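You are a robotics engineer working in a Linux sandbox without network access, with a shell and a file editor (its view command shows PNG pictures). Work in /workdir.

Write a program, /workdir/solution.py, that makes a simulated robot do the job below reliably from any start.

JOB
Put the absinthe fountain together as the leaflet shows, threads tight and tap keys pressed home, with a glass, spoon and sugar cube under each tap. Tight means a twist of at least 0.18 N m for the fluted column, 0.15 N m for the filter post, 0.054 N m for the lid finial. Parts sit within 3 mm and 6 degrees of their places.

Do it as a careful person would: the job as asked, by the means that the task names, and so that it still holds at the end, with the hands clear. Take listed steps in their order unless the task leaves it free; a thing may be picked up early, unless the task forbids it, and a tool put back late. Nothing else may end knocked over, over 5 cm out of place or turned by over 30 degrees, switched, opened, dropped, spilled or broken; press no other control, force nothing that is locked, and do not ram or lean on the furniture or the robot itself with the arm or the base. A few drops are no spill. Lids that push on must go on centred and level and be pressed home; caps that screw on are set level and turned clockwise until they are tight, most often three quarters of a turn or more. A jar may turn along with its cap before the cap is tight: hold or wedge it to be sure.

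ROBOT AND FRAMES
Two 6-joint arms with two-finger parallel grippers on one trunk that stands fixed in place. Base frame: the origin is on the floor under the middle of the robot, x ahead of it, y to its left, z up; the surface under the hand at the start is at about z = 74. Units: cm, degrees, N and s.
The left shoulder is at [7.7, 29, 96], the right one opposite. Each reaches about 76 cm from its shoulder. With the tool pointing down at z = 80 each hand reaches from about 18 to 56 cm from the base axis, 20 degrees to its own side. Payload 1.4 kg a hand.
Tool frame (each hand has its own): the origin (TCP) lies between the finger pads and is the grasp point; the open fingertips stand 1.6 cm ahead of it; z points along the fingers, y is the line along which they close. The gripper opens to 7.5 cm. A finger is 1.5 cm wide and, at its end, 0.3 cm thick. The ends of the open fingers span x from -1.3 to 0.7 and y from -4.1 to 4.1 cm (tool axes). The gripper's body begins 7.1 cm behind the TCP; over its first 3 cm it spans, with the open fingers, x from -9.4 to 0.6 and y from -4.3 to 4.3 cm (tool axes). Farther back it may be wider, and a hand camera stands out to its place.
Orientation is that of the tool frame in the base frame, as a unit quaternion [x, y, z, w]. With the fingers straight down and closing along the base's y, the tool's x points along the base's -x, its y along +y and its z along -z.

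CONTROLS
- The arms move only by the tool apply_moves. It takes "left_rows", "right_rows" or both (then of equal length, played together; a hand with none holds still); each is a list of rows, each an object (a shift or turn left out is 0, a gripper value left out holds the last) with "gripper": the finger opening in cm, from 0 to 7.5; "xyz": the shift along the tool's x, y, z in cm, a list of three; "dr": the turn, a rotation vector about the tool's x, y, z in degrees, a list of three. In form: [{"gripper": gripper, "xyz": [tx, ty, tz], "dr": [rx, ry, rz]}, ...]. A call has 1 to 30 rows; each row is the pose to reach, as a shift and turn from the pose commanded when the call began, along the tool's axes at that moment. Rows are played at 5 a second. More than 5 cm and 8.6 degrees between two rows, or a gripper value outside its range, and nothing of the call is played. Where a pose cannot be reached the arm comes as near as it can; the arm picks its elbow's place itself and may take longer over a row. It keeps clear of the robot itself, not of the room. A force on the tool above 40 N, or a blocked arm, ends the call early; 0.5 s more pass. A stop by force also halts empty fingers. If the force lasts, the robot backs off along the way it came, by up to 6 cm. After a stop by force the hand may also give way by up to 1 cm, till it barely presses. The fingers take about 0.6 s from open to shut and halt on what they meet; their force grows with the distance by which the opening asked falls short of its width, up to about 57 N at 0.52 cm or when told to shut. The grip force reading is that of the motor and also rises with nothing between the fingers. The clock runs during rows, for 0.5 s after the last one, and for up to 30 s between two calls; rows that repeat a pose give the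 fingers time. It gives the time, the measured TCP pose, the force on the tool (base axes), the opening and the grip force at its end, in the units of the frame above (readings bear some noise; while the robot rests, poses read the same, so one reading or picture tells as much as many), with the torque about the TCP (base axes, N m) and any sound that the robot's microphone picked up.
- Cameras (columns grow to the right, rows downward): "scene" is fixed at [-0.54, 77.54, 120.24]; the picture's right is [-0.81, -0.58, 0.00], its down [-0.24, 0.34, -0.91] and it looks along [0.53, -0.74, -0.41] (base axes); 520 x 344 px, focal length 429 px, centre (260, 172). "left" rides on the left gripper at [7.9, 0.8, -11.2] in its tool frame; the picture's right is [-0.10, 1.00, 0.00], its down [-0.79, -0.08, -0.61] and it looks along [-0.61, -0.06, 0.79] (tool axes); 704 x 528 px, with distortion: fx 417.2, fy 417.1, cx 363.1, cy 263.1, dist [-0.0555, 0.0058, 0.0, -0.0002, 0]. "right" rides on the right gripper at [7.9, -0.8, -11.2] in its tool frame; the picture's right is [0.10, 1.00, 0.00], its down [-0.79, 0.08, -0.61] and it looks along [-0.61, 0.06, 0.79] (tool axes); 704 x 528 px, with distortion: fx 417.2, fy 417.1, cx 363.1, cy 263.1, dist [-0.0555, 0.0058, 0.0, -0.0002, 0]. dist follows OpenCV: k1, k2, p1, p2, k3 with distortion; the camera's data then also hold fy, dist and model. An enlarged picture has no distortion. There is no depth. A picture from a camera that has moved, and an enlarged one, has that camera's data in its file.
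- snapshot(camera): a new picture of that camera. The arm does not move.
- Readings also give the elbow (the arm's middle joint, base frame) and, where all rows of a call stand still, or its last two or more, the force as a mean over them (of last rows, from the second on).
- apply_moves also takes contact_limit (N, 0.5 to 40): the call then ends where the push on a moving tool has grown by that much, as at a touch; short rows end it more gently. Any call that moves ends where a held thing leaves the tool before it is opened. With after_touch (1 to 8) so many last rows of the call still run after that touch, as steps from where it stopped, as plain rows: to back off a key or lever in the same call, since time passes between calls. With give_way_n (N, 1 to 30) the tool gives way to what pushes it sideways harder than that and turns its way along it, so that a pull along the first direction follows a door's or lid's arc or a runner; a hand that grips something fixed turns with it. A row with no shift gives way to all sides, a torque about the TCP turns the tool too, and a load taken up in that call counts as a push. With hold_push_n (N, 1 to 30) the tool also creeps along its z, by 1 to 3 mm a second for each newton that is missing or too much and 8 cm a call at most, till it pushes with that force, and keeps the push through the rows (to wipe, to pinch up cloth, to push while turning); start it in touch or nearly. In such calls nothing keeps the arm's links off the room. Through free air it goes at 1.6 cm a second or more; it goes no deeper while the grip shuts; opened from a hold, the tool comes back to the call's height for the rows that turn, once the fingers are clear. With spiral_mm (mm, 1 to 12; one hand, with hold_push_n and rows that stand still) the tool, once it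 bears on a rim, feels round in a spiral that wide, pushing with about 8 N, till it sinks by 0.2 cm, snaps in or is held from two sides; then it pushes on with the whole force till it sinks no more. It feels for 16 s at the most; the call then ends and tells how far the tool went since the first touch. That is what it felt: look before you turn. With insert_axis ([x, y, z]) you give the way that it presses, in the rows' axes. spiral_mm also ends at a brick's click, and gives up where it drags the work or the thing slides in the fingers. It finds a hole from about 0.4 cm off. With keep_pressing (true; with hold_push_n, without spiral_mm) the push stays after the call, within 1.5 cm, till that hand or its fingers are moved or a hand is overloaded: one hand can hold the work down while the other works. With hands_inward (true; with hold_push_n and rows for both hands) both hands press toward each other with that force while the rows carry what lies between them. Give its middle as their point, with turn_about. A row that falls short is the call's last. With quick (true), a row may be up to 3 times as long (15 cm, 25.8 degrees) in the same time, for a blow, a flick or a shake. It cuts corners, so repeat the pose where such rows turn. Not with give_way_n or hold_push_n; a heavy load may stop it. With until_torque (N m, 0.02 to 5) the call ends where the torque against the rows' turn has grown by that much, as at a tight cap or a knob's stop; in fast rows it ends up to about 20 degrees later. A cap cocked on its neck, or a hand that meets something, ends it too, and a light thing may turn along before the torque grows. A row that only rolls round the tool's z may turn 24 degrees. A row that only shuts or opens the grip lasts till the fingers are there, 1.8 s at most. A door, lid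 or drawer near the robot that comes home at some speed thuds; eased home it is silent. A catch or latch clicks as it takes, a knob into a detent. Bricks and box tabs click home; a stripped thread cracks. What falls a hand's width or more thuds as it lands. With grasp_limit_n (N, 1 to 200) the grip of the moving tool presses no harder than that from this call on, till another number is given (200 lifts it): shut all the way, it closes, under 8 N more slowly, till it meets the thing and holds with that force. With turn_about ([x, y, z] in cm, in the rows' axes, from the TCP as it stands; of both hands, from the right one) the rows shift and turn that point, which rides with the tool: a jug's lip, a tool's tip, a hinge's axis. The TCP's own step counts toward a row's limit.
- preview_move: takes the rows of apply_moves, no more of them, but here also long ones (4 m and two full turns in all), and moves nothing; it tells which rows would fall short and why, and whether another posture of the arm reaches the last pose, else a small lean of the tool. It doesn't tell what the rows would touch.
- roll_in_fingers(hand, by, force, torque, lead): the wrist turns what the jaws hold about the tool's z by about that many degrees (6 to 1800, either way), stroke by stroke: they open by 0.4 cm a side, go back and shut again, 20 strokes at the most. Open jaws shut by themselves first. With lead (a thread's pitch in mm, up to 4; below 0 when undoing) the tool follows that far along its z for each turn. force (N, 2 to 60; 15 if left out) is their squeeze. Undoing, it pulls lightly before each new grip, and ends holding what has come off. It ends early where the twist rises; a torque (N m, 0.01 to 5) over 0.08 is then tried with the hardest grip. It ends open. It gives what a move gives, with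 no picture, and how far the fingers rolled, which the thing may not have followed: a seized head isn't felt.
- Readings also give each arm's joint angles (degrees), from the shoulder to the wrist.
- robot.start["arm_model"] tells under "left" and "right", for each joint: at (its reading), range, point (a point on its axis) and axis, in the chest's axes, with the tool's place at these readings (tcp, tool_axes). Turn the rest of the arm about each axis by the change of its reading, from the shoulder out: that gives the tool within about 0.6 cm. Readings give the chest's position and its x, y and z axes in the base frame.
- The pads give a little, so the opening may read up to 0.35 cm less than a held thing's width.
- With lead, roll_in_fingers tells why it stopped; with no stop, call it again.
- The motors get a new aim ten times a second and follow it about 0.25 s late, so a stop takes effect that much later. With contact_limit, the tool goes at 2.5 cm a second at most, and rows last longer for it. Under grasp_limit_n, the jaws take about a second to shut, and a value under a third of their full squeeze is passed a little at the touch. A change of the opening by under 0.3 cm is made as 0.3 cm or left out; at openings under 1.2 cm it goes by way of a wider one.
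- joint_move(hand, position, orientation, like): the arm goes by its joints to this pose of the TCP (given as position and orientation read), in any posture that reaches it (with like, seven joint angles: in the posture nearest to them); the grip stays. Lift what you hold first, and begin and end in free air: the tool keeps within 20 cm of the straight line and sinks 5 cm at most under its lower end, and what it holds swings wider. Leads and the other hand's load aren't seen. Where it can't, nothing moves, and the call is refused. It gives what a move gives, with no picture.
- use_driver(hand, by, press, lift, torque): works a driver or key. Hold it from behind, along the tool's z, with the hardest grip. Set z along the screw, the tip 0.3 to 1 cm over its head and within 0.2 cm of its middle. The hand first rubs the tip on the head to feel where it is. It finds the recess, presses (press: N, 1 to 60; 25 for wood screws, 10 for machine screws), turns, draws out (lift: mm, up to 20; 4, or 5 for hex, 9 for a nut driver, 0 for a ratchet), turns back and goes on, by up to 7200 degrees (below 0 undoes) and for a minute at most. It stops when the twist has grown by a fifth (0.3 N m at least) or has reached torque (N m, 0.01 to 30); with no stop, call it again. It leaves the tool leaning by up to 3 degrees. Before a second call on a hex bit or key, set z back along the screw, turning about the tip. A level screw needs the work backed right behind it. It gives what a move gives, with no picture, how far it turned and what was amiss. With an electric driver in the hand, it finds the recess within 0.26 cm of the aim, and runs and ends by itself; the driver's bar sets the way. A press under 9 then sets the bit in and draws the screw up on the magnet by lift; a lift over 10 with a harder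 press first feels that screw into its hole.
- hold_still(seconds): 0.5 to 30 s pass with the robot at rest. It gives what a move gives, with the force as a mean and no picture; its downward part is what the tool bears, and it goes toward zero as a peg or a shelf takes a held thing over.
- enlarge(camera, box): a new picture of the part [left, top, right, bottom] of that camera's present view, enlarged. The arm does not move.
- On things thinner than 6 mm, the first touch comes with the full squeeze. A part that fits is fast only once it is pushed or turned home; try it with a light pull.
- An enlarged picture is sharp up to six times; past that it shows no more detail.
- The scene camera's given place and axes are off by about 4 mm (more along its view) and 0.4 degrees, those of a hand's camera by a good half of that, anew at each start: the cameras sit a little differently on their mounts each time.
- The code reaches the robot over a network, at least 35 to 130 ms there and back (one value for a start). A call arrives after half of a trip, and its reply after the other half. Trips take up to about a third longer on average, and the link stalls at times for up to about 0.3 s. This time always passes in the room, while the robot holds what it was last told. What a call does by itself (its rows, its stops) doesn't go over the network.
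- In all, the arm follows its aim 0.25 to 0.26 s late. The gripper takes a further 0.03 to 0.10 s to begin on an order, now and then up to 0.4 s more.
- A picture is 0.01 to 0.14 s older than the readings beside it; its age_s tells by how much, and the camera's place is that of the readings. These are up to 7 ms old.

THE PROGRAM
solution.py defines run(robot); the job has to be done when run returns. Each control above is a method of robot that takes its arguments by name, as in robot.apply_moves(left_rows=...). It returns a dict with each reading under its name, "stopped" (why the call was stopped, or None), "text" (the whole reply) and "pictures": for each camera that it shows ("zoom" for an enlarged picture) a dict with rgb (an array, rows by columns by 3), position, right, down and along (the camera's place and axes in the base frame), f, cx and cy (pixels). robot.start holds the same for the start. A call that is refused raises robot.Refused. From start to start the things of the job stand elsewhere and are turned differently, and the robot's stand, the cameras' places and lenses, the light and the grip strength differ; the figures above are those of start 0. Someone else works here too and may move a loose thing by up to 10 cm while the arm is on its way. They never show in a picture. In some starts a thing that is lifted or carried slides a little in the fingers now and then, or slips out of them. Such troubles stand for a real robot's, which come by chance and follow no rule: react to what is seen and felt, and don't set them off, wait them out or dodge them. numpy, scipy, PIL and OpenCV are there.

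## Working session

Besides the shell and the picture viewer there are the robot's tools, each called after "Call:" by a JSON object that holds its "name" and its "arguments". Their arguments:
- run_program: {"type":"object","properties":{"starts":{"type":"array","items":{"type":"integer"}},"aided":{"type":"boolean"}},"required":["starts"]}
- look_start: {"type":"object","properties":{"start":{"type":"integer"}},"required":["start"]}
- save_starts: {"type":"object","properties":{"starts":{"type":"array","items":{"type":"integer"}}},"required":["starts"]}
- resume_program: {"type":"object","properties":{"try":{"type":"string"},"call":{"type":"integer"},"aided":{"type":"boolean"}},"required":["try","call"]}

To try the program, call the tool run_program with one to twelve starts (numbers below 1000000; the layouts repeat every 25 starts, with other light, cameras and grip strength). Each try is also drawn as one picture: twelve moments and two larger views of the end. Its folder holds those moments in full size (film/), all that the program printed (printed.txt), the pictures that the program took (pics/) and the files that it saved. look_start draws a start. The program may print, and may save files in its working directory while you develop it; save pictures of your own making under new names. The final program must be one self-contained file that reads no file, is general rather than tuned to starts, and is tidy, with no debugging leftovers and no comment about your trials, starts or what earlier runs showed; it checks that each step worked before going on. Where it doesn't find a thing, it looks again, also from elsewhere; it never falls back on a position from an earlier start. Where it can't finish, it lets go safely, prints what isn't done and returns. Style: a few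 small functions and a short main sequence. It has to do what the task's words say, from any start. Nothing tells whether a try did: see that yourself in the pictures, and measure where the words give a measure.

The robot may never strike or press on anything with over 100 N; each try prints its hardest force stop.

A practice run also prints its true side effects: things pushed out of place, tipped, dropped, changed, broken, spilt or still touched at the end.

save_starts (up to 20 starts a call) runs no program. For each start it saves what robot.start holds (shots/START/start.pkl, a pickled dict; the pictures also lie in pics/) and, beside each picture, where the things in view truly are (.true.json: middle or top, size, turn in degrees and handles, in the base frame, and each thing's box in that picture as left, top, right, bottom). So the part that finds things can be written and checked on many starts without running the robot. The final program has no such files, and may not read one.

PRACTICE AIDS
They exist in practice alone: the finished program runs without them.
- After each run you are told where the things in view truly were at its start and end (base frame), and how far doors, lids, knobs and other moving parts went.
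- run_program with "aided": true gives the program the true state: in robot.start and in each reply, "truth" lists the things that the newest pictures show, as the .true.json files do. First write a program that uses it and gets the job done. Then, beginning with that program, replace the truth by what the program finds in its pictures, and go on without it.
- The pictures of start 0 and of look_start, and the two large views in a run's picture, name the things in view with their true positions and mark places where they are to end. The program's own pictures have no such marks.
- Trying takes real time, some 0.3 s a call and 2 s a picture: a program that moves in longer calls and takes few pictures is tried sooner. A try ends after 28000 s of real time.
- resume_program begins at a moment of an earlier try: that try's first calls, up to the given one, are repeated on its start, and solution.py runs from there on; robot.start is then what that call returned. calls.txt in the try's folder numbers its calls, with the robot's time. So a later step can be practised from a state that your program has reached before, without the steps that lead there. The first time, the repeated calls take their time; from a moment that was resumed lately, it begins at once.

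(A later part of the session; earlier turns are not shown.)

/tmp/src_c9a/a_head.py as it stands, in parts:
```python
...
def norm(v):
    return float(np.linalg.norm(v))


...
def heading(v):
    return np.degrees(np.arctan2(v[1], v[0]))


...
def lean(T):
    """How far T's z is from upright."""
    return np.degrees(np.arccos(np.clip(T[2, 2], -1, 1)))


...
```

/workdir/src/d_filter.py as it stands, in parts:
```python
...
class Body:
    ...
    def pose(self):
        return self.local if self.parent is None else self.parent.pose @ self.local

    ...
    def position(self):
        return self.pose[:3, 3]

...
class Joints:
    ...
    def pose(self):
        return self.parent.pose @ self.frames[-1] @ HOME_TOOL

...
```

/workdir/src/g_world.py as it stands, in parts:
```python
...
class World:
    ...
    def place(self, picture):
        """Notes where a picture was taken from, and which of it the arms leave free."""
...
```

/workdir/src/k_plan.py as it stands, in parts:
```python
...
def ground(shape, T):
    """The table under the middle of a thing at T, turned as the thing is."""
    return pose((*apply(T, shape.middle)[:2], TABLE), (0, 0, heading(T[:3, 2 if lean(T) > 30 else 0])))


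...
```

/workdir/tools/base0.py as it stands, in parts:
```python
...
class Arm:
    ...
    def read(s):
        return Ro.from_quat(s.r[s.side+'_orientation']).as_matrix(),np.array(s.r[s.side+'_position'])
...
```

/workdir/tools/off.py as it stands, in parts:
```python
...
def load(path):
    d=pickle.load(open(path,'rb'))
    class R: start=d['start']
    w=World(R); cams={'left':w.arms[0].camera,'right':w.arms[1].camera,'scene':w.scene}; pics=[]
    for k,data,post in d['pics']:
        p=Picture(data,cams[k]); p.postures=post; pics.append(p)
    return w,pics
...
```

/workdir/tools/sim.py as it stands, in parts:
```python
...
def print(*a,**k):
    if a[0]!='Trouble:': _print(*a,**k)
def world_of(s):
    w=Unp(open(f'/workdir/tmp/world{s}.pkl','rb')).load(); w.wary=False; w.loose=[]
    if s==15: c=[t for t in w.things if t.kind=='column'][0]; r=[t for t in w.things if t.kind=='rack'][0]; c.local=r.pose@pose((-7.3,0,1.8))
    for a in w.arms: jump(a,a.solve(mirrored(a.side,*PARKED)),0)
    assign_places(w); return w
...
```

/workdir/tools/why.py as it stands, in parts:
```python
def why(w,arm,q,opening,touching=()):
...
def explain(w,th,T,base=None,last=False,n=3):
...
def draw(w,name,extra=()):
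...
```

```bash
cd /workdir; cat tools/why.py; cat tmp/simA.txt tmp/simB.txt | tail -n +10 | grep -E "^(9|18|19) "; ls shots/8/pics | head
```

```text
def why(w,arm,q,opening,touching=()):
    fr=arm.shoulder.pose@links(arm.side,q); T=fr[-1]@HOME_TOOL; res=[]
    fing=np.concatenate([(FINGER_BALLS+(0,opening/2,0,0))*(1,s,1,1) for s in(1,-1)])
    G=dict(fing=(T,fing),palm=(T,PALM_BALLS),l2=(fr[2],LINK_BALLS[2]),l3=(fr[3],LINK_BALLS[3]))
    if arm.held: G['load']=(T,np.pad(apply(arm.held.local,arm.held.shape.cloud),((0,0),(0,1))))
    for n,(X,b) in G.items():
        P=apply(X,b[:,:3])
        for t in w.things:
            if t is arm.held or t in touching and n in('fing','load'): continue
            res.append(((cKDTree(apply(t.pose,t.shape.cloud)).query(P)[0]-b[:,3]).min(),n,t.kind))
        res.append(((cKDTree(np.concatenate([apply(a.shoulder.pose,MOUNT.cloud) for a in w.arms])).query(P)[0]-b[:,3]).min(),n,'mount'))
        res.append(((cKDTree(np.concatenate([apply(X,s.cloud) for s,X in arm.other.bodywork()])).query(P)[0]-b[:,3]).min(),n,'other'))
        res+=[((SLAB.gap(P)+.5-b[:,3]).min(),n,'slab'),((TRUNK.gap(P)-b[:,3]).min(),n,'trunk')]
        if n not in('fing','load'): res.append(((P[:,2]-TABLE-b[:,3]).min(),n,'table'))
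    res.append((SLAB.gap(apply(arm.origin@forward(arm.side,q-arm.tool.offsets),np.r_[fing,PALM_BALLS][:,:3])).min()-.7,'hand','guard'))
    return ' '.join('%s-%s %.1f'%(n,k,d) for d,n,k in sorted(res)[:3])
def explain(w,th,T,base=None,last=False,n=3):
    res=[]
    for arm in w.arms:
        sp=Space(arm,touching=[th,base or th.parent],postures=())
        for hold in HOLDS[th.kind]:
            if last and hold.use!='fit': continue
            for turn in range(0,360,PERIODS.get(th.kind,8)):
                op=hold.width+.9 if last else hold.opening; X=over_table((ground(th.shape,T) if hold.use=='grab' else T@spin(turn))@hold.pose,op)
                Xs=[X,hold.away(X),rise(th.place.entry+.5 if last else lift_of(th))@X]; q=arm.postures(np.array(Xs)); sl=arm.slack(q)
                if sl.min()>1: r=[sp.room(a,[o]) for a,o in zip(q,(op,op,hold.width))]; k=np.argmin(r); res.append((min(r),sl.min(),arm,Xs[k],q[k],hold,k,op))
                elif sl.min()>-12: k=sl.argmin(); res.append((-1+sl.min()/10,sl.min(),arm,Xs[k],q[k],hold,k,op))
                if hold.use=='grab': break
    print(th.kind,T[:3,3],'head %.0f'%heading(ground(th.shape,T)[:3,0]))
    for r,sl,arm,X,q,hold,k,op in sorted(res,key=lambda x:-x[0])[:n]:
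        print('   ',arm.name,hold.use,'k%d pitch %.0f head %.0f slack %.0f room %.2f'%(k,np.degrees(np.arcsin(-X[2,2])),heading(X[:,2]),sl,r),q.round(),why(w,arm,q,op,[th,base or th.parent]))
def draw(w,name,extra=()):
    ims=[]
    pts=[(apply(t.pose,t.shape.cloud),(90,90,90)) for t in w.things]+[(SLAB.surface(2),(200,200,200))]
    for a,col in zip(w.arms,((255,0,0),(0,0,255))): pts+=[(apply(T,s.cloud),col) for s,T in a.bodywork()]
    for a,q in extra: pts+=[(apply(T,s.cloud),(0,160,0)) for s,T in a.bodywork(q)]
    for f,size in((lambda p:np.c_[50-p[:,1],85-p[:,0]],(510,660)),(lambda p:np.c_[p[:,0],135-p[:,2]],(390,510))):
        im=np.full((*size,3),255,np.uint8)
        for P,col in pts:
            u=(f(P)*6).astype(int); u=u[(u>=0).all(1)&(u<size[::-1]).all(1)]; im[u[:,1],u[:,0]]=col
        ims.append(im)
    cv2.imwrite(name,hcat(ims))
000_left.json
000_left.png
000_left.true.json
000_right.json
000_right.png
000_right.true.json
000_scene.json
000_scene.png
000_scene.true.json
```

```bash
cd /workdir; export OMP_NUM_THREADS=1 OPENBLAS_NUM_THREADS=1; cat > tmp/l8.py <<'E'
import sys; sys.argv=sys.argv[:1]
exec(open('/workdir/tools/sim.py').read().split("if __name__")[0]); exec(open('/workdir/tools/why.py').read())
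w=world_of(8)
for t in w.things: print(t.kind,t.position.round(1),round(lean(t.pose)),round(heading(ground(t.shape,t.pose)[:3,0])))
for t in w.things:
    if t.kind in('key','crosspiece'): explain(w,t,t.pose,n=4)
c=[t for t in w.things if t.kind=='crosspiece'][0]
explain(w,c,c.place.pose,c.place.base,True)
draw(w,'tmp/l8.png')
E
python3 tmp/l8.py; cat tmp/simA.txt tmp/simB.txt | grep -E "^(9|18|19) "
```

```text
plinth [66.1  0.5 74. ] 0 113
leaflet [ 81.5 -13.6  74.2] 1 0
rack [40.4 25.6 74. ] 0 -79
spoon [ 40.5 -26.7  75.5] 0 -90
spoon [ 45.9 -26.7  75.5] 1 -90
rest [ 43.4 -26.4  74. ] 0 -90
gasket [50.9 -4.2 75.4] 0 0
stand [51.  -4.1 73.9] 0 0
knop [ 36.5 -14.6  74. ] 0 0
crosspiece [38.1  0.5 74. ] 0 90
post [56.3 16.3 75.2] 89 68
bowl [70.4 26.5 74. ] 0 0
saucer [ 47.4 -13.1  74. ] 0 0
saucer [ 58.4 -32.3  73.9] 1 0
sugar [ 35.6 -36.5  74. ] 0 78
sugar [46.6  3.2 74. ] 1 22
glass [ 67.7 -20.5  73.9] 0 0
glass [ 68.3 -33.2  73.9] 0 0
finial [ 53.3 -26.7  75.3] 103 87
key [50.7  8.8 75.2] 112 122
key [76.7 37.2 75.1] 109 -61
foot [52.  24.2 74. ] 0 0
lid [55.9 35.4 74. ] 0 0
column [39.  32.7 75.9] 0 -78
crosspiece [38.13  0.47 74.04] head 90
    left fit k0 pitch 84 head 59 slack 19 room 2.85 [39. 50. 84. 47. 95. 96.] fing-sugar 5.4 palm-crosspiece 5.9 palm-sugar 8.4
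    right fit k0 pitch 84 head 59 slack 39 room 2.85 [ 46.  48.  85.  43.  88. -11.] fing-sugar 5.4 palm-crosspiece 5.9 palm-sugar 8.4
    left fit k0 pitch 84 head 74 slack 4 room 2.85 [ 39.  49.  86.  48.  95. 111.] fing-sugar 5.3 palm-crosspiece 5.9 palm-sugar 8.7
    right fit k0 pitch 84 head 74 slack 38 room 2.85 [ 47.  47.  85.  43.  87. -25.] fing-sugar 5.3 palm-crosspiece 5.9 palm-sugar 8.7
key [50.68  8.78 75.24] head 122
    left grab k0 pitch 60 head -103 slack 27 room 1.44 [ 18.  60.  69.  48.  60. -83.] fing-plinth 2.5 palm-foot 3.8 fing-rack 4.4
    left grab k0 pitch 60 head -88 slack 41 room 1.44 [ 18.  55.  80.  35.  62. -66.] fing-plinth 2.7 palm-foot 3.8 fing-post 4.4
    left grab k0 pitch 60 head -73 slack 45 room 1.44 [ 19.  51.  88.  23.  66. -49.] fing-plinth 3.1 palm-rack 4.2 fing-sugar 4.4
    left grab k0 pitch 60 head -58 slack 51 room 1.44 [ 20.  48.  93.  14.  72. -33.] fing-plinth 3.2 fing-sugar 4.0 palm-rack 4.2
key [76.73 37.22 75.12] head -61
crosspiece [39.05 32.74 88.26] head -77
    left fit k0 pitch 33 head -59 slack 13 room 5.00 [-26.  11. 120.  41.  34. -81.] palm-column 4.9 hand-guard 11.3 l3-column 12.0
    left fit k0 pitch 33 head -44 slack 16 room 5.00 [-25.   0. 135.  16.  39. -54.] palm-column 4.9 hand-guard 8.3 palm-slab 9.4
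    left fit k0 pitch 33 head 70 slack 18 room 5.00 [ 16.  13. 118.  45. 147.  84.] palm-column 4.9 l3-column 12.3 palm-crosspiece 12.7
18 OK 78s | post:l22/-3> fini:lG/-4> key:lG/-4>x2 spoo:r60/-3 suga:r40/-3
```

View /workdir/tmp/l8.png

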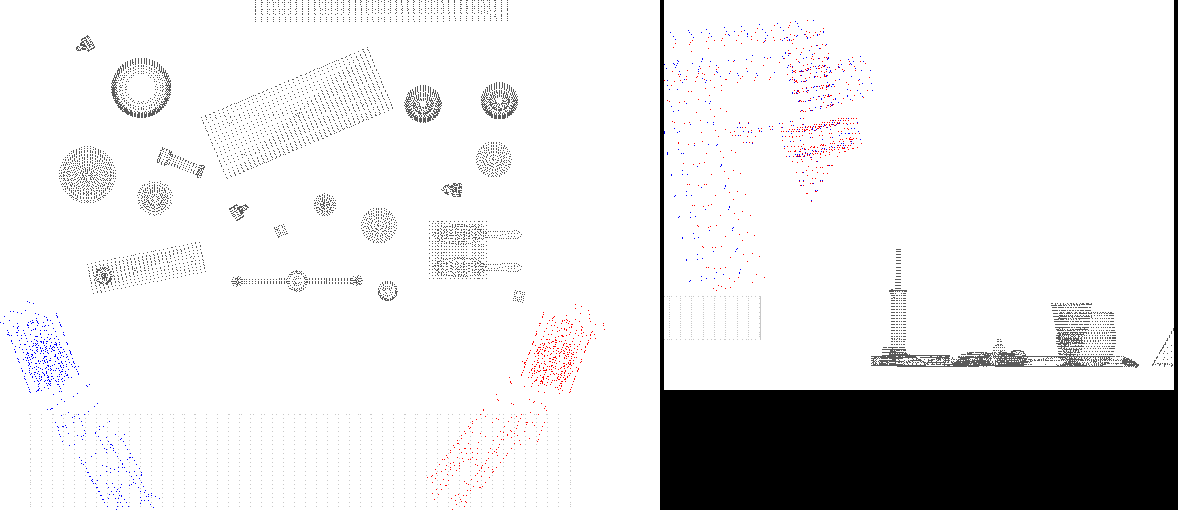

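```bash
cd /workdir; export OMP_NUM_THREADS=1 OPENBLAS_NUM_THREADS=1; cat > tmp/reach.py <<'E'
import sys; sys.argv=sys.argv[:1]
exec(open('/workdir/tools/sim.py').read().split("if __name__")[0])
for s in range(20):
    w=world_of(s); d=lambda p:[norm((p-a.shoulder.position)[:2]) for a in w.arms]
    far=sorted(((min(d(t.centre)),t.kind) for t in w.parts),reverse=True)[:2]
    print(s,'plinth',w.plinth.position[:2].round(1),'yaw %.0f'%heading(w.plinth.pose[:3,0]),np.round(d(w.plinth.position),1),' '.join('%s %.1f'%(k,v) for v,k in far))
E
python3 tmp/reach.py; cat tmp/simA.txt tmp/simB.txt | grep -E "^(9|19) "
```

```text
0 plinth [53.   7.8] yaw 91 [51.8 60.1] glass 65.8 knop 64.7
1 plinth [ 60.4 -18.8] yaw 90 [74.3 55.3] bowl 66.2 glass 54.5
2 plinth [48.9  2.3] yaw 90 [51.3 53.8] glass 64.0 saucer 58.3
3 plinth [48.3 -3.2] yaw 95 [53.1 51.2] sugar 62.9 glass 61.2
4 plinth [38.8 -3.2] yaw 90 [46.3 43.1] bowl 56.4 lid 50.1
5 plinth [41.9  1. ] yaw 90 [46.9 50. ] bowl 59.6 glass 55.7
6 plinth [39.2 -6.7] yaw 92 [49.3 41. ] bowl 60.6 knop 58.5
7 plinth [43.7  7.7] yaw 90 [43.7 53. ] saucer 58.6 bowl 56.0
8 plinth [66.1  0.5] yaw 113 [67.5 64.6] key 72.2 bowl 65.0
9 plinth [53.8  3.2] yaw 89 [54.4 58.3] knop 66.3 foot 65.8
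10 plinth [47.1 -3.1] yaw 93 [50.9 49.2] bowl 59.1 knop 56.1
11 plinth [59.7 -3.7] yaw 85 [63.6 60.1] sugar 67.1 bowl 65.3
12 plinth [48.4  6.2] yaw 90 [48.5 56.1] sugar 66.8 bowl 64.2
13 plinth [ 55.2 -13.1] yaw 90 [65.3 51.6] bowl 73.9 glass 61.1
14 plinth [41.8  6.9] yaw 85 [42.1 51.2] bowl 56.3 saucer 52.6
15 plinth [42.6 -7.4] yaw 90 [52.7 42.6] bowl 63.6 finial 54.7
16 plinth [43.6  4.7] yaw 90 [45.2 51. ] bowl 59.2 post 57.1
17 plinth [43.5  2.2] yaw 91 [46.5 51.2] finial 57.4 knop 56.9
18 plinth [49.   2.1] yaw 90 [51.3 54.6] bowl 69.6 finial 63.0
19 plinth [43.7 -7.8] yaw 90 [54.3 44.2] bowl 58.3 knop 52.1
9 OK 72s suga:r42/-2> | post:r-18/-5> post:l22/-3> key:lG/-4> glas:r26/-3> sauc:r40/-3>
```

```bash
cd /workdir; python3 - <<'E'
import json,glob
for s in range(20):
    seen={}
    for f in glob.glob(f'shots/{s}/pics/*.true.json'):
        d=json.load(open(f)); d=d['things'] if isinstance(d,dict) else d
        for t in d: seen[t['name']]=t
    p=[t for n,t in seen.items() if 'plinth' in n]
    print(s,[(t['name'],t['centre'],t['yaw']) for t in p], len(seen))
    if s==8: print([(n,t['centre'],t['yaw']) for n,t in seen.items()])
E
cat tmp/simB.txt | grep -E "^(9|19) "
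```

```text
0 [('marble plinth', [54.0, 7.0, 76.5], -90.0)] 12
1 [('marble plinth', [59.9, -19.1, 76.5], -91.0)] 12
2 [('marble plinth', [49.0, 2.0, 76.5], -90.0)] 12
3 [('marble plinth', [48.2, -2.8, 76.5], -84.0)] 12
4 [('marble plinth', [39.0, -3.0, 76.5], -90.0)] 12
5 [('marble plinth', [44.0, 2.0, 76.5], -90.0)] 12
6 [('marble plinth', [39.0, -8.0, 76.5], -90.0)] 12
7 [('marble plinth', [44.0, 7.0, 76.5], -90.0)] 12
8 [('marble plinth', [65.3, 0.4, 76.5], 113.0)] 12
[('marble plinth', [65.3, 0.4, 76.5], 113.0), ('bell foot', [51.1, 23.9, 75.1], -93.0), ('green knop', [36.0, -14.8, 74.8], -70.0), ('tap crosspiece', [37.5, 0.2, 75.5], -89.0), ('rubber gasket', [50.2, -4.3, 75.6], -87.0), ('fountain bowl', [69.3, 26.3, 78.5], 178.0), ('domed lid', [54.9, 35.1, 76.2], 177.0), ('pewter saucer', [57.9, -32.2, 74.7], -96.0), ('absinthe glass', [67.6, -33.1, 79.2], -108.0), ('slotted spoon', [45.4, -29.5, 75.6], -90.0), ('sugar cube', [35.2, -36.5, 74.7], 170.0), ('fluted column', [38.1, 32.3, 84.6], -79.0)]
9 [('marble plinth', [53.5, 3.6, 76.5], -91.0)] 12
10 [('marble plinth', [47.4, -1.6, 76.5], -86.0)] 12
11 [('marble plinth', [59.3, -3.7, 76.5], -94.0)] 12
12 [('marble plinth', [49.0, 7.0, 76.5], -90.0)] 12
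13 [('marble plinth', [56.5, -13.7, 76.5], 90.0)] 12
14 [('marble plinth', [41.4, 6.9, 76.5], -95.0)] 12
15 [('marble plinth', [43.3, -7.3, 76.5], -89.0)] 12
16 [('marble plinth', [44.8, 4.6, 76.5], -90.0)] 12
17 [('marble plinth', [44.0, 2.0, 76.5], -90.0)] 12
18 [('marble plinth', [49.0, 2.0, 76.5], -90.0)] 12
19 [('marble plinth', [44.0, -8.0, 76.5], -90.0)] 12
```

```bash
cd /workdir; pgrep -af sim.py; tail -n1 tmp/simB.txt; printf "exec(open('/workdir/tools/dev.py').read())\nrun=guard(whole)\n" > solution.py; du -sh runs; df -h . | tail -1; cat tools/brief.sh
```

```text
19 OK 83s | post:r22/-3> fini:rG/-4> key:rG/-5> key:l-10/-4> spoo:r77/-2>
4.7G	runs
/dev/vda        252G  6.3G   75G   8% /
#!/bin/bash
# brief.sh RUN [from] [to]
awk -F'[][]' -v a=${2:-0} -v b=${3:-99999} '$2>=a && $2<=b' runs/$1/log.txt | grep -E "MISHAP|FETCHED|next_move|off |weight|lower|feel|carry |TEXT h|TEXT.*(reach|leant|force|left the)|FAILED|strokes|stroke |find_again|is_there|seek|press|CHECK" | grep -v "^ " | cut -c1-130 | sed -E 's/lower to //; s/lateral //; s/^\[[0-9]+\] stroke Tz ([-0-9.]+) h ([-0-9.]+)[0-9]/\1:\2/; s/\(([0-9]\.[0-9]{2})[0-9]+/(\1/; s/  +/ /g' | paste -sd'|' | sed 's/CHECKPOINT \([a-z]*\)|/CK \1\n/g'
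```

Call:
{"name": "run_program", "arguments": {"starts": [10,11,12,13,14,16,17,18], "aided": true}}

```text
start 10: the program ran to its end; ended at 2037 s after 1126 calls; force stops 0; side effects: none; picture: runs/041_start10/film.png
truly, at the start (base frame, cm): marble plinth middle [47.4, -1.6, 76.5], turned -86.0 degrees; bell foot middle [52.6, 19.4, 75.1], turned 85.0 degrees; green knop middle [57.8, -5.7, 74.8], turned -76.0 degrees; tap crosspiece middle [31.6, -4.6, 75.5], turned -92.0 degrees; rubber gasket middle [37.4, -10.3, 75.6], turned -95.0 degrees; fountain bowl middle [64.8, 15.2, 78.5], turned 112.0 degrees; domed lid middle [55.4, 33.0, 76.2], turned 62.0 degrees; pewter saucer middle [43.4, -23.3, 74.7], turned -168.0 degrees; absinthe glass middle [59.4, -17.1, 79.2], turned 66.0 degrees; slotted spoon middle [27.8, -28.3, 75.6], turned -87.0 degrees; sugar cube middle [25.9, 2.0, 74.7], turned 93.0 degrees; pewter saucer middle [43.2, -32.2, 74.7], turned 164.0 degrees; absinthe glass middle [59.8, -39.5, 79.2], turned 158.0 degrees; slotted spoon middle [33.2, -28.0, 75.6], turned -87.0 degrees; sugar cube middle [52.9, -25.1, 74.7], turned -94.0 degrees; fluted column middle [28.3, 30.3, 84.6], turned -81.0 degrees
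truly, at the end (base frame, cm): marble plinth middle [47.4, -1.6, 76.5], turned -86.0 degrees; bell foot middle [47.4, -1.7, 76.7], turned 65.0 degrees; green knop middle [47.4, -1.6, 89.4], turned -68.0 degrees; tap crosspiece middle [47.5, -1.5, 91.7], turned -90.0 degrees; rubber gasket middle [47.4, -1.6, 93.4], turned -103.0 degrees; fountain bowl middle [47.4, -1.5, 98.2], turned 76.0 degrees; domed lid middle [47.3, -1.6, 104.2], turned -19.0 degrees; pewter saucer middle [46.7, 8.3, 75.8], turned -123.0 degrees; absinthe glass middle [46.8, 8.3, 80.6], turned 40.0 degrees; slotted spoon middle [45.5, -11.8, 86.0], turned -176.0 degrees; sugar cube middle [46.8, 8.4, 86.8], turned 5.0 degrees; pewter saucer middle [48.2, -11.6, 75.8], turned -135.0 degrees; absinthe glass middle [48.2, -11.6, 80.6], turned -172.0 degrees; slotted spoon middle [44.0, 8.2, 86.0], turned -176.0 degrees; sugar cube middle [48.2, -11.5, 86.8], turned -85.0 degrees; fluted column middle [47.4, -1.6, 86.6], turned -71.0 degrees
Trouble: the foot is not where it should be
Trouble: the finial may have rolled
Trouble: the key may have rolled
END []
calls 1126 pics 350 real 2979 robot 2838 cpu 134 mem 451

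start 11: the program ran to its end; ended at 2141 s after 1279 calls; force stops 0; side effects: none; picture: runs/041_start11/film.png
truly, at the start (base frame, cm): marble plinth middle [59.3, -3.7, 76.5], turned -94.0 degrees; bell foot middle [52.3, 18.3, 75.1], turned -94.0 degrees; green knop middle [31.2, 6.3, 74.8], turned -70.0 degrees; tap crosspiece middle [33.2, -10.1, 75.5], turned -77.0 degrees; rubber gasket middle [44.9, -10.0, 75.6], turned -69.0 degrees; fountain bowl middle [70.1, 23.4, 78.5], turned 54.0 degrees; domed lid middle [51.6, 31.5, 76.2], turned 2.0 degrees; pewter saucer middle [46.6, -21.7, 74.7], turned 175.0 degrees; absinthe glass middle [52.1, -32.5, 79.2], turned 94.0 degrees; slotted spoon middle [33.9, -33.5, 75.6], turned -86.0 degrees; sugar cube middle [60.2, -44.3, 74.7], turned -53.0 degrees; pewter saucer middle [47.8, -40.6, 74.7], turned -179.0 degrees; absinthe glass middle [63.7, -37.2, 79.2], turned -63.0 degrees; slotted spoon middle [39.2, -33.1, 75.6], turned -86.0 degrees; sugar cube middle [68.9, -8.2, 74.7], turned -125.0 degrees; fluted column middle [36.7, 28.4, 84.6], turned -92.0 degrees
truly, at the end (base frame, cm): marble plinth middle [59.3, -3.7, 76.5], turned -95.0 degrees; bell foot middle [59.3, -3.7, 76.7], turned -100.0 degrees; green knop middle [59.3, -3.7, 89.4], turned -106.0 degrees; tap crosspiece middle [59.4, -3.8, 91.7], turned -95.0 degrees; rubber gasket middle [59.3, -3.7, 93.4], turned -66.0 degrees; fountain bowl middle [59.2, -3.7, 98.2], turned 17.0 degrees; domed lid middle [59.2, -3.7, 104.2], turned -70.0 degrees; pewter saucer middle [60.1, 6.1, 75.8], turned -155.0 degrees; absinthe glass middle [60.0, 6.1, 80.6], turned 124.0 degrees; slotted spoon middle [55.8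, -13.7, 86.0], turned 176.0 degrees; sugar cube middle [60.2, -44.3, 74.7], turned -53.0 degrees; pewter saucer middle [58.6, -13.8, 75.8], turned 178.0 degrees; absinthe glass middle [58.6, -13.9, 80.6], turned -42.0 degrees; slotted spoon middle [57.5, 6.6, 86.0], turned 177.0 degrees; sugar cube middle [60.1, 6.4, 86.8], turned 177.0 degrees; fluted column middle [59.3, -3.7, 86.6], turned -140.0 degrees
Trouble: the sugar may have rolled
Trouble: the key may have rolled
Trouble: the key may have rolled
Trouble: found no way to move the sugar
Trouble: found no way to move the sugar
Trouble: found no way to move the sugar
Trouble: found no way to move the sugar
Trouble: found no way to move the sugar
Trouble: found no way to move the sugar
Trouble: found no way to move the sugar
Trouble: found no way to move the sugar
Trouble: found no way to move the sugar
Trouble: found no way to move the sugar
Trouble: found no way to move the sugar
Trouble: found no way to move the sugar
Trouble: found no way to move the sugar
FAILED gave up on the spoon
calls 1279 pics 392 real 3375 robot 3146 cpu 119 mem 455

start 12: the program ran to its end; ended at 2008 s after 1113 calls; force stops 0; side effects: none; picture: runs/041_start12/film.png
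truly, at the start (base frame, cm): marble plinth middle [49.0, 7.0, 76.5], turned -90.0 degrees; bell foot middle [40.9, 27.9, 75.1], turned -168.0 degrees; green knop middle [54.9, 31.8, 74.8], turned -100.0 degrees; tap crosspiece middle [27.9, 11.2, 75.5], turned 105.0 degrees; rubber gasket middle [37.0, 3.1, 75.6], turned -92.0 degrees; fountain bowl middle [70.2, 21.6, 78.5], turned -151.0 degrees; domed lid middle [53.3, 42.1, 76.2], turned 1.0 degrees; pewter saucer middle [47.8, -13.1, 74.7], turned -102.0 degrees; absinthe glass middle [60.2, -15.4, 79.2], turned -14.0 degrees; slotted spoon middle [30.6, -19.8, 75.6], turned -73.0 degrees; sugar cube middle [67.3, -1.5, 74.7], turned -16.0 degrees; pewter saucer middle [38.6, -4.8, 74.7], turned -16.0 degrees; absinthe glass middle [63.6, -24.6, 79.2], turned 172.0 degrees; slotted spoon middle [35.8, -18.2, 75.6], turned -73.0 degrees; sugar cube middle [36.6, 12.0, 74.7], turned 141.0 degrees; fluted column middle [30.3, 42.0, 84.6], turned -92.0 degrees
truly, at the end (base frame, cm): marble plinth middle [49.0, 7.0, 76.5], turned -90.0 degrees; bell foot middle [49.0, 7.0, 76.7], turned 170.0 degrees; green knop middle [49.0, 7.0, 89.4], turned -134.0 degrees; tap crosspiece middle [49.0, 6.9, 91.7], turned 87.0 degrees; rubber gasket middle [49.1, 7.0, 93.4], turned -86.0 degrees; fountain bowl middle [48.9, 7.0, 98.2], turned -170.0 degrees; domed lid middle [48.8, 7.0, 104.2], turned -75.0 degrees; pewter saucer middle [49.0, -3.0, 75.8], turned -69.0 degrees; absinthe glass middle [49.0, 16.9, 80.6], turned -12.0 degrees; slotted spoon middle [46.3, -3.0, 86.0], turned -180.0 degrees; sugar cube middle [67.3, -1.5, 74.7], turned -16.0 degrees; pewter saucer middle [48.9, 17.0, 75.8], turned 17.0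 degrees; absinthe glass middle [49.1, -3.0, 80.6], turned -162.0 degrees; slotted spoon middle [46.7, 16.8, 86.0], turned 179.0 degrees; sugar cube middle [49.7, 16.7, 86.8], turned 82.0 degrees; fluted column middle [49.0, 7.0, 86.6], turned -115.0 degrees
Trouble: the finial may have rolled
Trouble: found no way to move the sugar
Trouble: found no way to move the sugar
Trouble: found no way to move the sugar
Trouble: found no way to move the sugar
Trouble: found no way to move the sugar
Trouble: found no way to move the sugar
Trouble: found no way to move the sugar
Trouble: found no way to move the sugar
Trouble: found no way to move the sugar
Trouble: found no way to move the sugar
Trouble: found no way to move the sugar
Trouble: found no way to move the sugar
Trouble: found no way to move the sugar
FAILED gave up on the spoon
calls 1113 pics 350 real 3161 robot 2848 cpu 137 mem 434

start 13: the program ran to its end; ended at 2159 s after 1254 calls; force stops 0; side effects: none; picture: runs/041_start13/film.png
truly, at the start (base frame, cm): marble plinth middle [56.5, -13.7, 76.5], turned 90.0 degrees; bell foot middle [51.1, 6.8, 75.1], turned -83.0 degrees; green knop middle [45.8, -1.1, 74.8], turned 16.0 degrees; tap crosspiece middle [30.3, -10.0, 75.5], turned -104.0 degrees; rubber gasket middle [46.4, -20.4, 75.6], turned -60.0 degrees; fountain bowl middle [79.1, 10.6, 78.5], turned 99.0 degrees; domed lid middle [51.9, 20.0, 76.2], turned -87.0 degrees; pewter saucer middle [54.4, -34.4, 74.7], turned -81.0 degrees; absinthe glass middle [66.9, -40.6, 79.2], turned -168.0 degrees; slotted spoon middle [32.8, -40.0, 75.6], turned -96.0 degrees; sugar cube middle [38.8, -12.2, 74.7], turned -62.0 degrees; pewter saucer middle [50.9, -43.9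, 74.7], turned -152.0 degrees; absinthe glass middle [67.9, -22.5, 79.2], turned 116.0 degrees; slotted spoon middle [38.1, -40.6, 75.6], turned -96.0 degrees; sugar cube middle [32.1, -26.7, 74.7], turned -1.0 degrees; fluted column middle [37.0, 21.2, 84.6], turned -90.0 degrees
truly, at the end (base frame, cm): marble plinth middle [56.6, -13.7, 76.5], turned 90.0 degrees; bell foot middle [56.5, -13.7, 76.7], turned -105.0 degrees; green knop middle [56.6, -13.8, 89.4], turned 4.0 degrees; tap crosspiece middle [56.6, -13.8, 91.7], turned -90.0 degrees; rubber gasket middle [56.5, -13.8, 93.4], turned -21.0 degrees; fountain bowl middle [56.5, -13.7, 98.2], turned 57.0 degrees; domed lid middle [56.6, -13.8, 104.2], turned 158.0 degrees; pewter saucer middle [56.6, -3.8, 75.8], turned -47.0 degrees; absinthe glass middle [56.4, -23.8, 80.6], turned -151.0 degrees; slotted spoon middle [53.7, -3.6, 86.0], turned -179.0 degrees; sugar cube middle [56.8, -3.9, 86.8], turned 0.0 degrees; pewter saucer middle [56.5, -23.8, 75.8], turned -78.0 degrees; absinthe glass middle [56.6, -3.8, 80.6], turned 46.0 degrees; slotted spoon middle [53.7, -23.7, 86.0], turned 180.0 degrees; sugar cube middle [32.1, -26.7, 74.7], turned -1.0 degrees; fluted column middle [56.6, -13.7, 86.6], turned -146.0 degrees
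Trouble: the finial may have rolled
Trouble: the key may have rolled
Trouble: found no way to move the sugar
Trouble: found no way to move the sugar
Trouble: found no way to move the sugar
Trouble: found no way to move the sugar
Trouble: found no way to move the sugar
Trouble: found no way to move the sugar
Trouble: found no way to move the sugar
Trouble: found no way to move the sugar
Trouble: found no way to move the sugar
Trouble: found no way to move the sugar
Trouble: found no way to move the sugar
Trouble: found no way to move the sugar
Trouble: found no way to move the sugar
Trouble: found no way to move the sugar
Trouble: found no way to move the sugar
FAILED gave up on the sugar
calls 1254 pics 373 real 3312 robot 3162 cpu 146 mem 452

start 14: the program ran to its end; ended at 2131 s after 1139 calls; force stops 0; side effects: none; picture: runs/041_start14/film.png
truly, at the start (base frame, cm): marble plinth middle [41.4, 6.9, 76.5], turned -95.0 degrees; bell foot middle [28.8, 27.2, 75.1], turned -89.0 degrees; green knop middle [49.1, 29.9, 74.8], turned 27.0 degrees; tap crosspiece middle [21.0, 7.0, 75.5], turned -90.0 degrees; rubber gasket middle [30.6, 0.6, 75.6], turned -81.0 degrees; fountain bowl middle [62.0, 22.6, 78.5], turned -81.0 degrees; domed lid middle [33.0, 37.1, 76.2], turned -84.0 degrees; pewter saucer middle [53.5, 6.9, 74.7], turned -163.0 degrees; absinthe glass middle [46.7, -15.7, 79.2], turned 126.0 degrees; slotted spoon middle [18.9, -22.7, 75.6], turned -96.0 degrees; sugar cube middle [26.3, 16.2, 74.7], turned 146.0 degrees; pewter saucer middle [35.7, -25.8, 74.7], turned 83.0 degrees; absinthe glass middle [51.1, -32.7, 79.2], turned -40.0 degrees; slotted spoon middle [24.3, -23.2, 75.6], turned -96.0 degrees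; sugar cube middle [28.5, -4.8, 74.7], turned 72.0 degrees; fluted column middle [19.1, 37.3, 84.6], turned -83.0 degrees
truly, at the end (base frame, cm): marble plinth middle [41.3, 6.9, 76.5], turned -95.0 degrees; bell foot middle [41.4, 6.9, 76.7], turned 173.0 degrees; green knop middle [41.3, 6.9, 89.4], turned -9.0 degrees; tap crosspiece middle [41.3, 6.9, 91.7], turned -94.0 degrees; pewter saucer middle [42.2, 16.9, 75.8], turned -169.0 degrees; absinthe glass middle [42.1, 17.0, 80.6], turned 89.0 degrees; slotted spoon middle [21.1, -22.3, 75.7], turned -117.0 degrees; sugar cube middle [26.3, 16.2, 74.7], turned 146.0 degrees; pewter saucer middle [40.4, -3.1, 75.8], turned 136.0 degrees; absinthe glass middle [40.6, -3.2, 80.6], turned -19.0 degrees; slotted spoon middle [24.3, -23.2, 75.6], turned -96.0 degrees; sugar cube middle [28.5, -4.8, 74.7], turned 72.0 degrees; fluted column middle [41.3, 6.9, 86.6], turned -116.0 degrees; tap key middle [40.5, -3.1, 93.5], turned 84.0 degrees; short tree arm middle [37.5, -52.0, 74.9], turned 0.0 degrees; spoon rack middle [21.9, -20.0, 74.7], turned -96.0 degrees
Trouble: a thing slipped from the fingers
Trouble: the key may have rolled
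Trouble: missed the spoon
Trouble: missed the spoon
Trouble: missed the spoon
Trouble: found no way to move the spoon
Trouble: found no way to move the spoon
Trouble: found no way to move the spoon
Trouble: found no way to move the spoon
Trouble: found no way to move the spoon
Trouble: found no way to move the spoon
Trouble: found no way to move the spoon
Trouble: found no way to move the spoon
Trouble: found no way to move the spoon
Trouble: found no way to move the spoon
Trouble: found no way to move the spoon
Trouble: found no way to move the spoon
Trouble: found no way to move the spoon
FAILED gave up on the spoon
calls 1139 pics 372 real 2983 robot 2778 cpu 167 mem 451

start 16: the program ran to its end; ended at 2311 s after 1332 calls; force stops 0; side effects: none; picture: runs/041_start16/film.png
truly, at the start (base frame, cm): marble plinth middle [44.8, 4.6, 76.5], turned -90.0 degrees; bell foot middle [56.1, 4.7, 75.1], turned 101.0 degrees; green knop middle [21.1, 18.7, 74.8], turned 34.0 degrees; tap crosspiece middle [20.7, 3.6, 75.5], turned 88.0 degrees; rubber gasket middle [27.2, -2.5, 75.6], turned -63.0 degrees; fountain bowl middle [66.0, 20.5, 78.5], turned 13.0 degrees; domed lid middle [38.4, 27.7, 76.2], turned 34.0 degrees; pewter saucer middle [57.8, -10.3, 74.7], turned -7.0 degrees; absinthe glass middle [57.8, -22.4, 79.2], turned 87.0 degrees; slotted spoon middle [26.7, -30.9, 75.6], turned -88.0 degrees; sugar cube middle [33.5, -17.6, 74.7], turned -9.0 degrees; pewter saucer middle [40.6, -17.8, 74.7], turned -53.0 degrees; absinthe glass middle [52.0, -31.6, 79.2], turned -133.0 degrees; slotted spoon middle [32.1, -30.7, 75.6], turned -88.0 degrees; sugar cube middle [57.0, -2.3, 74.7], turned -117.0 degrees; fluted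 column middle [27.5, 35.8, 84.6], turned -90.0 degrees
truly, at the end (base frame, cm): marble plinth middle [44.8, 4.6, 76.5], turned -90.0 degrees; bell foot middle [44.7, 4.6, 76.7], turned 113.0 degrees; green knop middle [44.7, 4.6, 89.4], turned -77.0 degrees; tap crosspiece middle [44.7, 4.6, 91.7], turned 87.0 degrees; rubber gasket middle [44.8, 4.5, 93.4], turned -32.0 degrees; fountain bowl middle [44.8, 4.6, 98.2], turned -19.0 degrees; domed lid middle [44.8, 4.7, 104.2], turned 157.0 degrees; pewter saucer middle [44.8, 14.5, 75.8], turned -32.0 degrees; absinthe glass middle [44.8, 14.5, 80.6], turned 88.0 degrees; slotted spoon middle [42.0, -5.4, 86.0], turned -179.0 degrees; sugar cube middle [44.7, -5.4, 86.8], turned 2.0 degrees; pewter saucer middle [44.8, -5.4, 75.8], turned 69.0 degrees; absinthe glass middle [44.8, -5.4, 80.6], turned -130.0 degrees; slotted spoon middle [42.1, 14.3, 86.0], turned 180.0 degrees; sugar cube middle [44.8, 14.5, 86.8], turned -180.0 degrees; fluted column middle [44.8, 4.6, 86.6], turned 151.0 degrees
Trouble: the key is not where it should be
END []
calls 1332 pics 390 real 3471 robot 3216 cpu 155 mem 455

start 17: the program ran to its end; ended at 2105 s after 1154 calls; force stops 0; side effects: none; picture: runs/041_start17/film.png
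truly, at the start (base frame, cm): marble plinth middle [44.0, 2.0, 76.5], turned -90.0 degrees; bell foot middle [34.7, 22.6, 75.1], turned -56.0 degrees; green knop middle [56.0, 1.0, 74.8], turned 161.0 degrees; tap crosspiece middle [23.6, 0.1, 75.5], turned -95.0 degrees; rubber gasket middle [33.9, -3.3, 75.6], turned -74.0 degrees; fountain bowl middle [56.3, 31.0, 78.5], turned 113.0 degrees; domed lid middle [43.0, 33.6, 76.2], turned -95.0 degrees; pewter saucer middle [40.3, -25.3, 74.7], turned 13.0 degrees; absinthe glass middle [53.9, -18.8, 79.2], turned 146.0 degrees; slotted spoon middle [24.2, -23.3, 75.6], turned -91.0 degrees; sugar cube middle [34.1, 2.9, 74.7], turned 49.0 degrees; pewter saucer middle [37.1, -36.4, 74.7], turned 34.0 degrees; absinthe glass middle [50.0, -32.3, 79.2], turned 34.0 degrees; slotted spoon middle [29.6, -23.3, 75.6], turned -91.0 degrees; sugar cube middle [53.8, -11.7, 74.7], turned 99.0 degrees; fluted column middle [23.0, 37.9, 84.6], turned -86.0 degrees
truly, at the end (base frame, cm): marble plinth middle [44.0, 2.0, 76.5], turned -90.0 degrees; bell foot middle [43.9, 2.0, 76.7], turned -78.0 degrees; green knop middle [44.0, 2.0, 89.4], turned 156.0 degrees; tap crosspiece middle [44.0, 1.9, 91.7], turned -90.0 degrees; rubber gasket middle [44.0, 2.0, 93.4], turned -65.0 degrees; fountain bowl middle [43.9, 2.0, 98.2], turned 80.0 degrees; domed lid middle [43.9, 2.0, 104.2], turned -118.0 degrees; pewter saucer middle [44.0, 11.9, 75.8], turned 31.0 degrees; absinthe glass middle [44.2, 11.9, 80.6], turned 101.0 degrees; slotted spoon middle [41.3, 11.8, 86.0], turned -180.0 degrees; sugar cube middle [44.0, 11.9, 86.8], turned -1.0 degrees; pewter saucer middle [44.0, -8.1, 75.8], turned 19.0 degrees;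 absinthe glass middle [44.1, -8.1, 80.6], turned 60.0 degrees; slotted spoon middle [41.5, -8.0, 86.0], turned -179.0 degrees; sugar cube middle [44.1, -8.1, 86.8], turned 89.0 degrees; fluted column middle [44.0, 2.0, 86.6], turned -109.0 degrees
Trouble: the finial may have rolled
Trouble: the key may have rolled
Trouble: a place is out of reach
Trouble: a place is out of reach
Trouble: the sugar may have rolled
END []
calls 1154 pics 354 real 3063 robot 2788 cpu 134 mem 442

start 18: the program ran to its end; ended at 2219 s after 1236 calls; force stops 0; side effects: none; picture: runs/041_start18/film.png
truly, at the start (base frame, cm): marble plinth middle [49.0, 2.0, 76.5], turned -90.0 degrees; bell foot middle [58.3, 26.9, 75.1], turned -59.0 degrees; green knop middle [47.6, -17.3, 74.8], turned -111.0 degrees; tap crosspiece middle [29.4, -6.3, 75.5], turned -94.0 degrees; rubber gasket middle [38.8, -8.1, 75.6], turned -79.0 degrees; fountain bowl middle [75.0, 21.4, 78.5], turned 153.0 degrees; domed lid middle [45.3, 29.8, 76.2], turned 143.0 degrees; pewter saucer middle [55.1, -19.8, 74.7], turned 116.0 degrees; absinthe glass middle [61.4, -10.3, 79.2], turned -172.0 degrees; slotted spoon middle [28.5, -30.0, 75.6], turned -96.0 degrees; sugar cube middle [42.2, -20.1, 74.7], turned -174.0 degrees; pewter saucer middle [50.2, -34.0, 74.7], turned -41.0 degrees; absinthe glass middle [61.3, -31.2, 79.2], turned -119.0 degrees; slotted spoon middle [33.8, -30.5, 75.6], turned -96.0 degrees; sugar cube middle [62.5, -20.2, 74.7], turned 126.0 degrees; fluted column middle [32.4, 27.8, 84.6], turned -93.0 degrees
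truly, at the end (base frame, cm): marble plinth middle [49.0, 2.0, 76.5], turned -90.0 degrees; bell foot middle [49.0, 2.1, 76.7], turned -89.0 degrees; green knop middle [49.0, 2.0, 89.4], turned -98.0 degrees; tap crosspiece middle [49.1, 1.9, 91.7], turned -92.0 degrees; rubber gasket middle [49.0, 2.0, 93.4], turned -65.0 degrees; fountain bowl middle [49.0, 1.9, 98.2], turned 133.0 degrees; domed lid middle [49.0, 1.8, 104.2], turned 103.0 degrees; pewter saucer middle [49.0, 11.9, 75.8], turned 110.0 degrees; absinthe glass middle [48.9, 11.9, 80.6], turned 158.0 degrees; slotted spoon middle [46.0, 11.9, 86.0], turned -180.0 degrees; sugar cube middle [48.9, 11.8, 86.8], turned -87.0 degrees; pewter saucer middle [49.1, -8.0, 75.8], turned -63.0 degrees; absinthe glass middle [49.1, -8.1, 80.6], turned -93.0 degrees; slotted spoon middle [46.2, -8.2, 86.0], turned -180.0 degrees; sugar cube middle [48.9, -8.0, 86.8], turned 89.0 degrees; fluted column middle [49.0, 2.0, 86.6], turned -146.0 degrees
Trouble: the finial may have rolled
Trouble: the key may have rolled
Trouble: the key may have rolled
END []
calls 1236 pics 379 real 3163 robot 2958 cpu 133 mem 451
```

```bash
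cd /workdir
for s in 11 12 13; do echo == $s; grep -E "next_move|MISHAP|carry |CHECKPOINT" runs/041_start$s/log.txt | awk '/spoon|sugar/' | cut -c1-150 | uniq -f1 | head -20; done
```

```text
== 11
[74] next_move sugar right grab pitch 44 merit -5.2 to [38.  2. 74.]
[94] carry FAILED the sugar may have rolled
[94] MISHAP the sugar may have rolled ['attempt', 'fetch', 'carry', 'deliver']
[1103] next_move spoon right move pitch 84 merit -3.0 to [ 58.99 -13.83  85.97]
[1141] carry spoon off [ 0.73  0.35 -0.72  0.1  -0.11  0.04]
[1142] CHECKPOINT spoon
[1142] next_move spoon right fit pitch 46 merit -0.4 to goal
[1178] carry spoon off [-0.08 -0.06  1.38 -0.09 -0.17 -0.01]
[1179] CHECKPOINT spoon
[1179] next_move spoon right fit pitch 70 merit -2.4 to goal
[1210] carry spoon off [ 0.27  0.06  0.1  -0.    0.12 -0.02]
[1211] CHECKPOINT spoon
[1211] next_move sugar right fit pitch 40 merit -1.3 to goal
[1252] carry sugar off [-0.06 -0.49 -0.2   0.16  0.05  0.01]
[1253] CHECKPOINT sugar
[1253] next_move FAILED found no way to move the sugar
[1253] MISHAP found no way to move the sugar ['attempt', 'mount', 'mount', 'next_move', 'next_move']
[1255] next_move FAILED found no way to move the sugar
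[1255] MISHAP found no way to move the sugar ['attempt', 'mount', 'mount', 'next_move', 'next_move']
[1257] next_move FAILED found no way to move the sugar
== 12
[878] next_move spoon right move pitch 84 merit -2.6 to [48.71 -3.8  85.96]
[912] carry spoon off [ 0.22  0.27  0.35  0.03 -0.15  0.02]
[913] CHECKPOINT spoon
[913] next_move spoon right fit pitch 44 merit -0.6 to goal
[974] carry spoon off [ 0.17 -0.08 -1.12 -0.17  0.03  0.04]
[975] CHECKPOINT spoon
[975] next_move spoon right fit pitch 60 merit -1.8 to goal
[1013] carry spoon off [ 0.1  -0.05  1.07  0.23 -0.05 -0.02]
[1014] CHECKPOINT spoon
[1014] next_move spoon right fit pitch 51 merit -0.2 to goal
[1042] carry spoon off [ 0.02 -0.02  0.04 -0.08  0.06 -0.03]
[1043] CHECKPOINT spoon
[1043] next_move sugar right fit pitch 40 merit -1.4 to goal
[1086] carry sugar off [ 0.06 -1.02 -0.13  0.08 -0.07 -0.02]
[1087] CHECKPOINT sugar
[1087] next_move FAILED found no way to move the sugar
[1087] MISHAP found no way to move the sugar ['attempt', 'mount', 'mount', 'next_move', 'next_move']
[1089] next_move FAILED found no way to move the sugar
[1089] MISHAP found no way to move the sugar ['attempt', 'mount', 'mount', 'next_move', 'next_move']
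[1091] next_move FAILED found no way to move the sugar
== 13
[1027] next_move spoon right move pitch 84 merit -2.1 to [ 55.16 -23.4   85.93]
[1059] carry spoon off [ 0.5   0.38 -1.25  0.25  0.03  0.02]
[1060] CHECKPOINT spoon
[1060] next_move spoon right fit pitch 51 merit -0.3 to goal
[1093] carry spoon off [-0.15 -0.06 -0.15 -0.15  0.05 -0.01]
[1094] CHECKPOINT spoon
[1094] next_move spoon right fit pitch 70 merit -2.5 to goal
[1130] carry spoon off [ 0.18 -0.17  0.1  -0.12 -0.01 -0.02]
[1131] CHECKPOINT spoon
[1131] next_move sugar left fit pitch 40 merit -2.4 to goal
[1223] carry sugar off [ 0.37  0.9  -0.28 -0.41  0.35 -0.  ]
[1224] CHECKPOINT sugar
[1224] next_move FAILED found no way to move the sugar
[1224] MISHAP found no way to move the sugar ['attempt', 'mount', 'mount', 'next_move']
[1226] next_move FAILED found no way to move the sugar
[1226] MISHAP found no way to move the sugar ['attempt', 'mount', 'mount', 'next_move']
[1228] next_move FAILED found no way to move the sugar
[1228] MISHAP found no way to move the sugar ['attempt', 'mount', 'mount', 'next_move']
[1230] next_move FAILED found no way to move the sugar
[1230] MISHAP found no way to move the sugar ['attempt', 'mount', 'mount', 'next_move']
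```

```bash
cd /workdir; cat > tools/seg.sh <<'E'
#!/bin/bash
# seg.sh RUN from to [pattern to drop]
awk -F'[][]' -v a=$2 -v b=$3 '$2>=a && $2<=b' runs/$1/log.txt | grep -vE "${4:-TRUTH}" | cut -c1-${W:-120} | sed -E 's/  +/ /g; s/\[ /[/g'
E
chmod +x tools/seg.sh; tools/seg.sh 041_start12 1060 1087 "TRUTH|slide"; grep TRUTH runs/041_start12/log.txt | tail -16 | grep -E "spoon|sugar|glass|saucer"
```

```text
[1065] see right spoon 0.72/0.53 n=206 shift [-0.02 -0.02 -0.02] turn 0.1
[1065] see right sugar 0.76/0.76 n=61 shift [-0.01 -0. 0.06] turn 0.4
[1066] see left spoon 0.73/0.54 n=132 shift [-0. 0.03 0.03] turn 0.1
[1066] see left sugar 0.40/0.28 n=52 shift [0.01 -0. 0. ] turn 0.1
[1072] see right spoon 0.76/0.64 n=206 shift [-0.05 -0.03 -0.01] turn 0.2
[1072] see right sugar 0.78/0.79 n=61 shift [-0.01 0. 0.05] turn 0.2
[1073] see left spoon 0.74/0.58 n=121 shift [0.01 0.02 0.02] turn 0.1
[1073] see left sugar 0.33/0.23 n=52 shift [-0.02 -0. 0. ] turn 0.1
[1075] see right spoon 0.80/0.67 n=206 shift [-0.01 0.05 0.03] turn 0.1
[1075] see right sugar 0.79/0.80 n=61 shift [-0. -0. 0.04] turn 0.1
[1076] see left spoon 0.72/0.55 n=121 shift [0. 0.01 0.02] turn 0.1
[1076] see left sugar 0.35/0.24 n=53 shift [-0.02 0. -0.01] turn 0.0
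[1076] align [-0.16 0.07 0.14 -0.05 -0.01 -0.08]
[1077] lower to -0.15 () got -0.07 lateral [0.07 0.14]
[1078] lower to 0.00 (0, 0.4) got 0.23 lateral [0.07 0.1 ]
[1079] feel_round 0.30 got -0.11 lateral [0.11 -0.11]
[1080] lower to -0.15 () got -0.06 lateral [0.07 -0.05]
[1081] lower to 0.00 (0, 0.4) got 0.08 lateral [0.05 0.02]
[1083] grip right (2.44,) -> 2.43 0.0N
[1085] see right spoon 0.65/0.59 n=118 shift [0.01 0.02 -0.06] turn 0.3
[1085] see right sugar 0.55/0.38 n=105 shift [0.08 -0.04 -0.04] turn 1.2
[1086] see left spoon 0.71/0.51 n=81 shift [0.09 -0. 0.02] turn 0.1
[1086] see left sugar 0.44/0.38 n=114 shift [-0.01 0.04 0.01] turn 0.3
[1086] carry sugar off [0.06 -1.02 -0.13 0.08 -0.07 -0.02]
[1087] CHECKPOINT sugar
[1087] next_move FAILED found no way to move the sugar
[1087] next_move FAILED found no way to move the sugar
[1087] MISHAP found no way to move the sugar ['attempt', 'mount', 'mount', 'next_move', 'next_move']
[1111]   TRUTH pewter saucer [49.0, -3.0, 75.8] -69.0 0 [75.1, 76.5]
[1111]   TRUTH absinthe glass [49.0, 16.9, 80.6] -12.0 0 [75.4, 85.9]
[1111]   TRUTH slotted spoon [46.3, -3.0, 86.0] -180.0 0 [85.9, 86.1]
[1111]   TRUTH sugar cube [67.3, -1.5, 74.7] -16.0 0 [74.0, 75.5]
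[1111]   TRUTH pewter saucer [48.9, 17.0, 75.8] 17.0 0 [75.1, 76.5]
[1111]   TRUTH absinthe glass [49.1, -3.0, 80.6] -162.0 0 [75.4, 85.9]
[1111]   TRUTH slotted spoon [46.7, 16.8, 86.0] 179.0 0 [85.9, 86.1]
[1111]   TRUTH sugar cube [49.7, 16.7, 86.8] 82.0 0 [86.1, 87.6]
```

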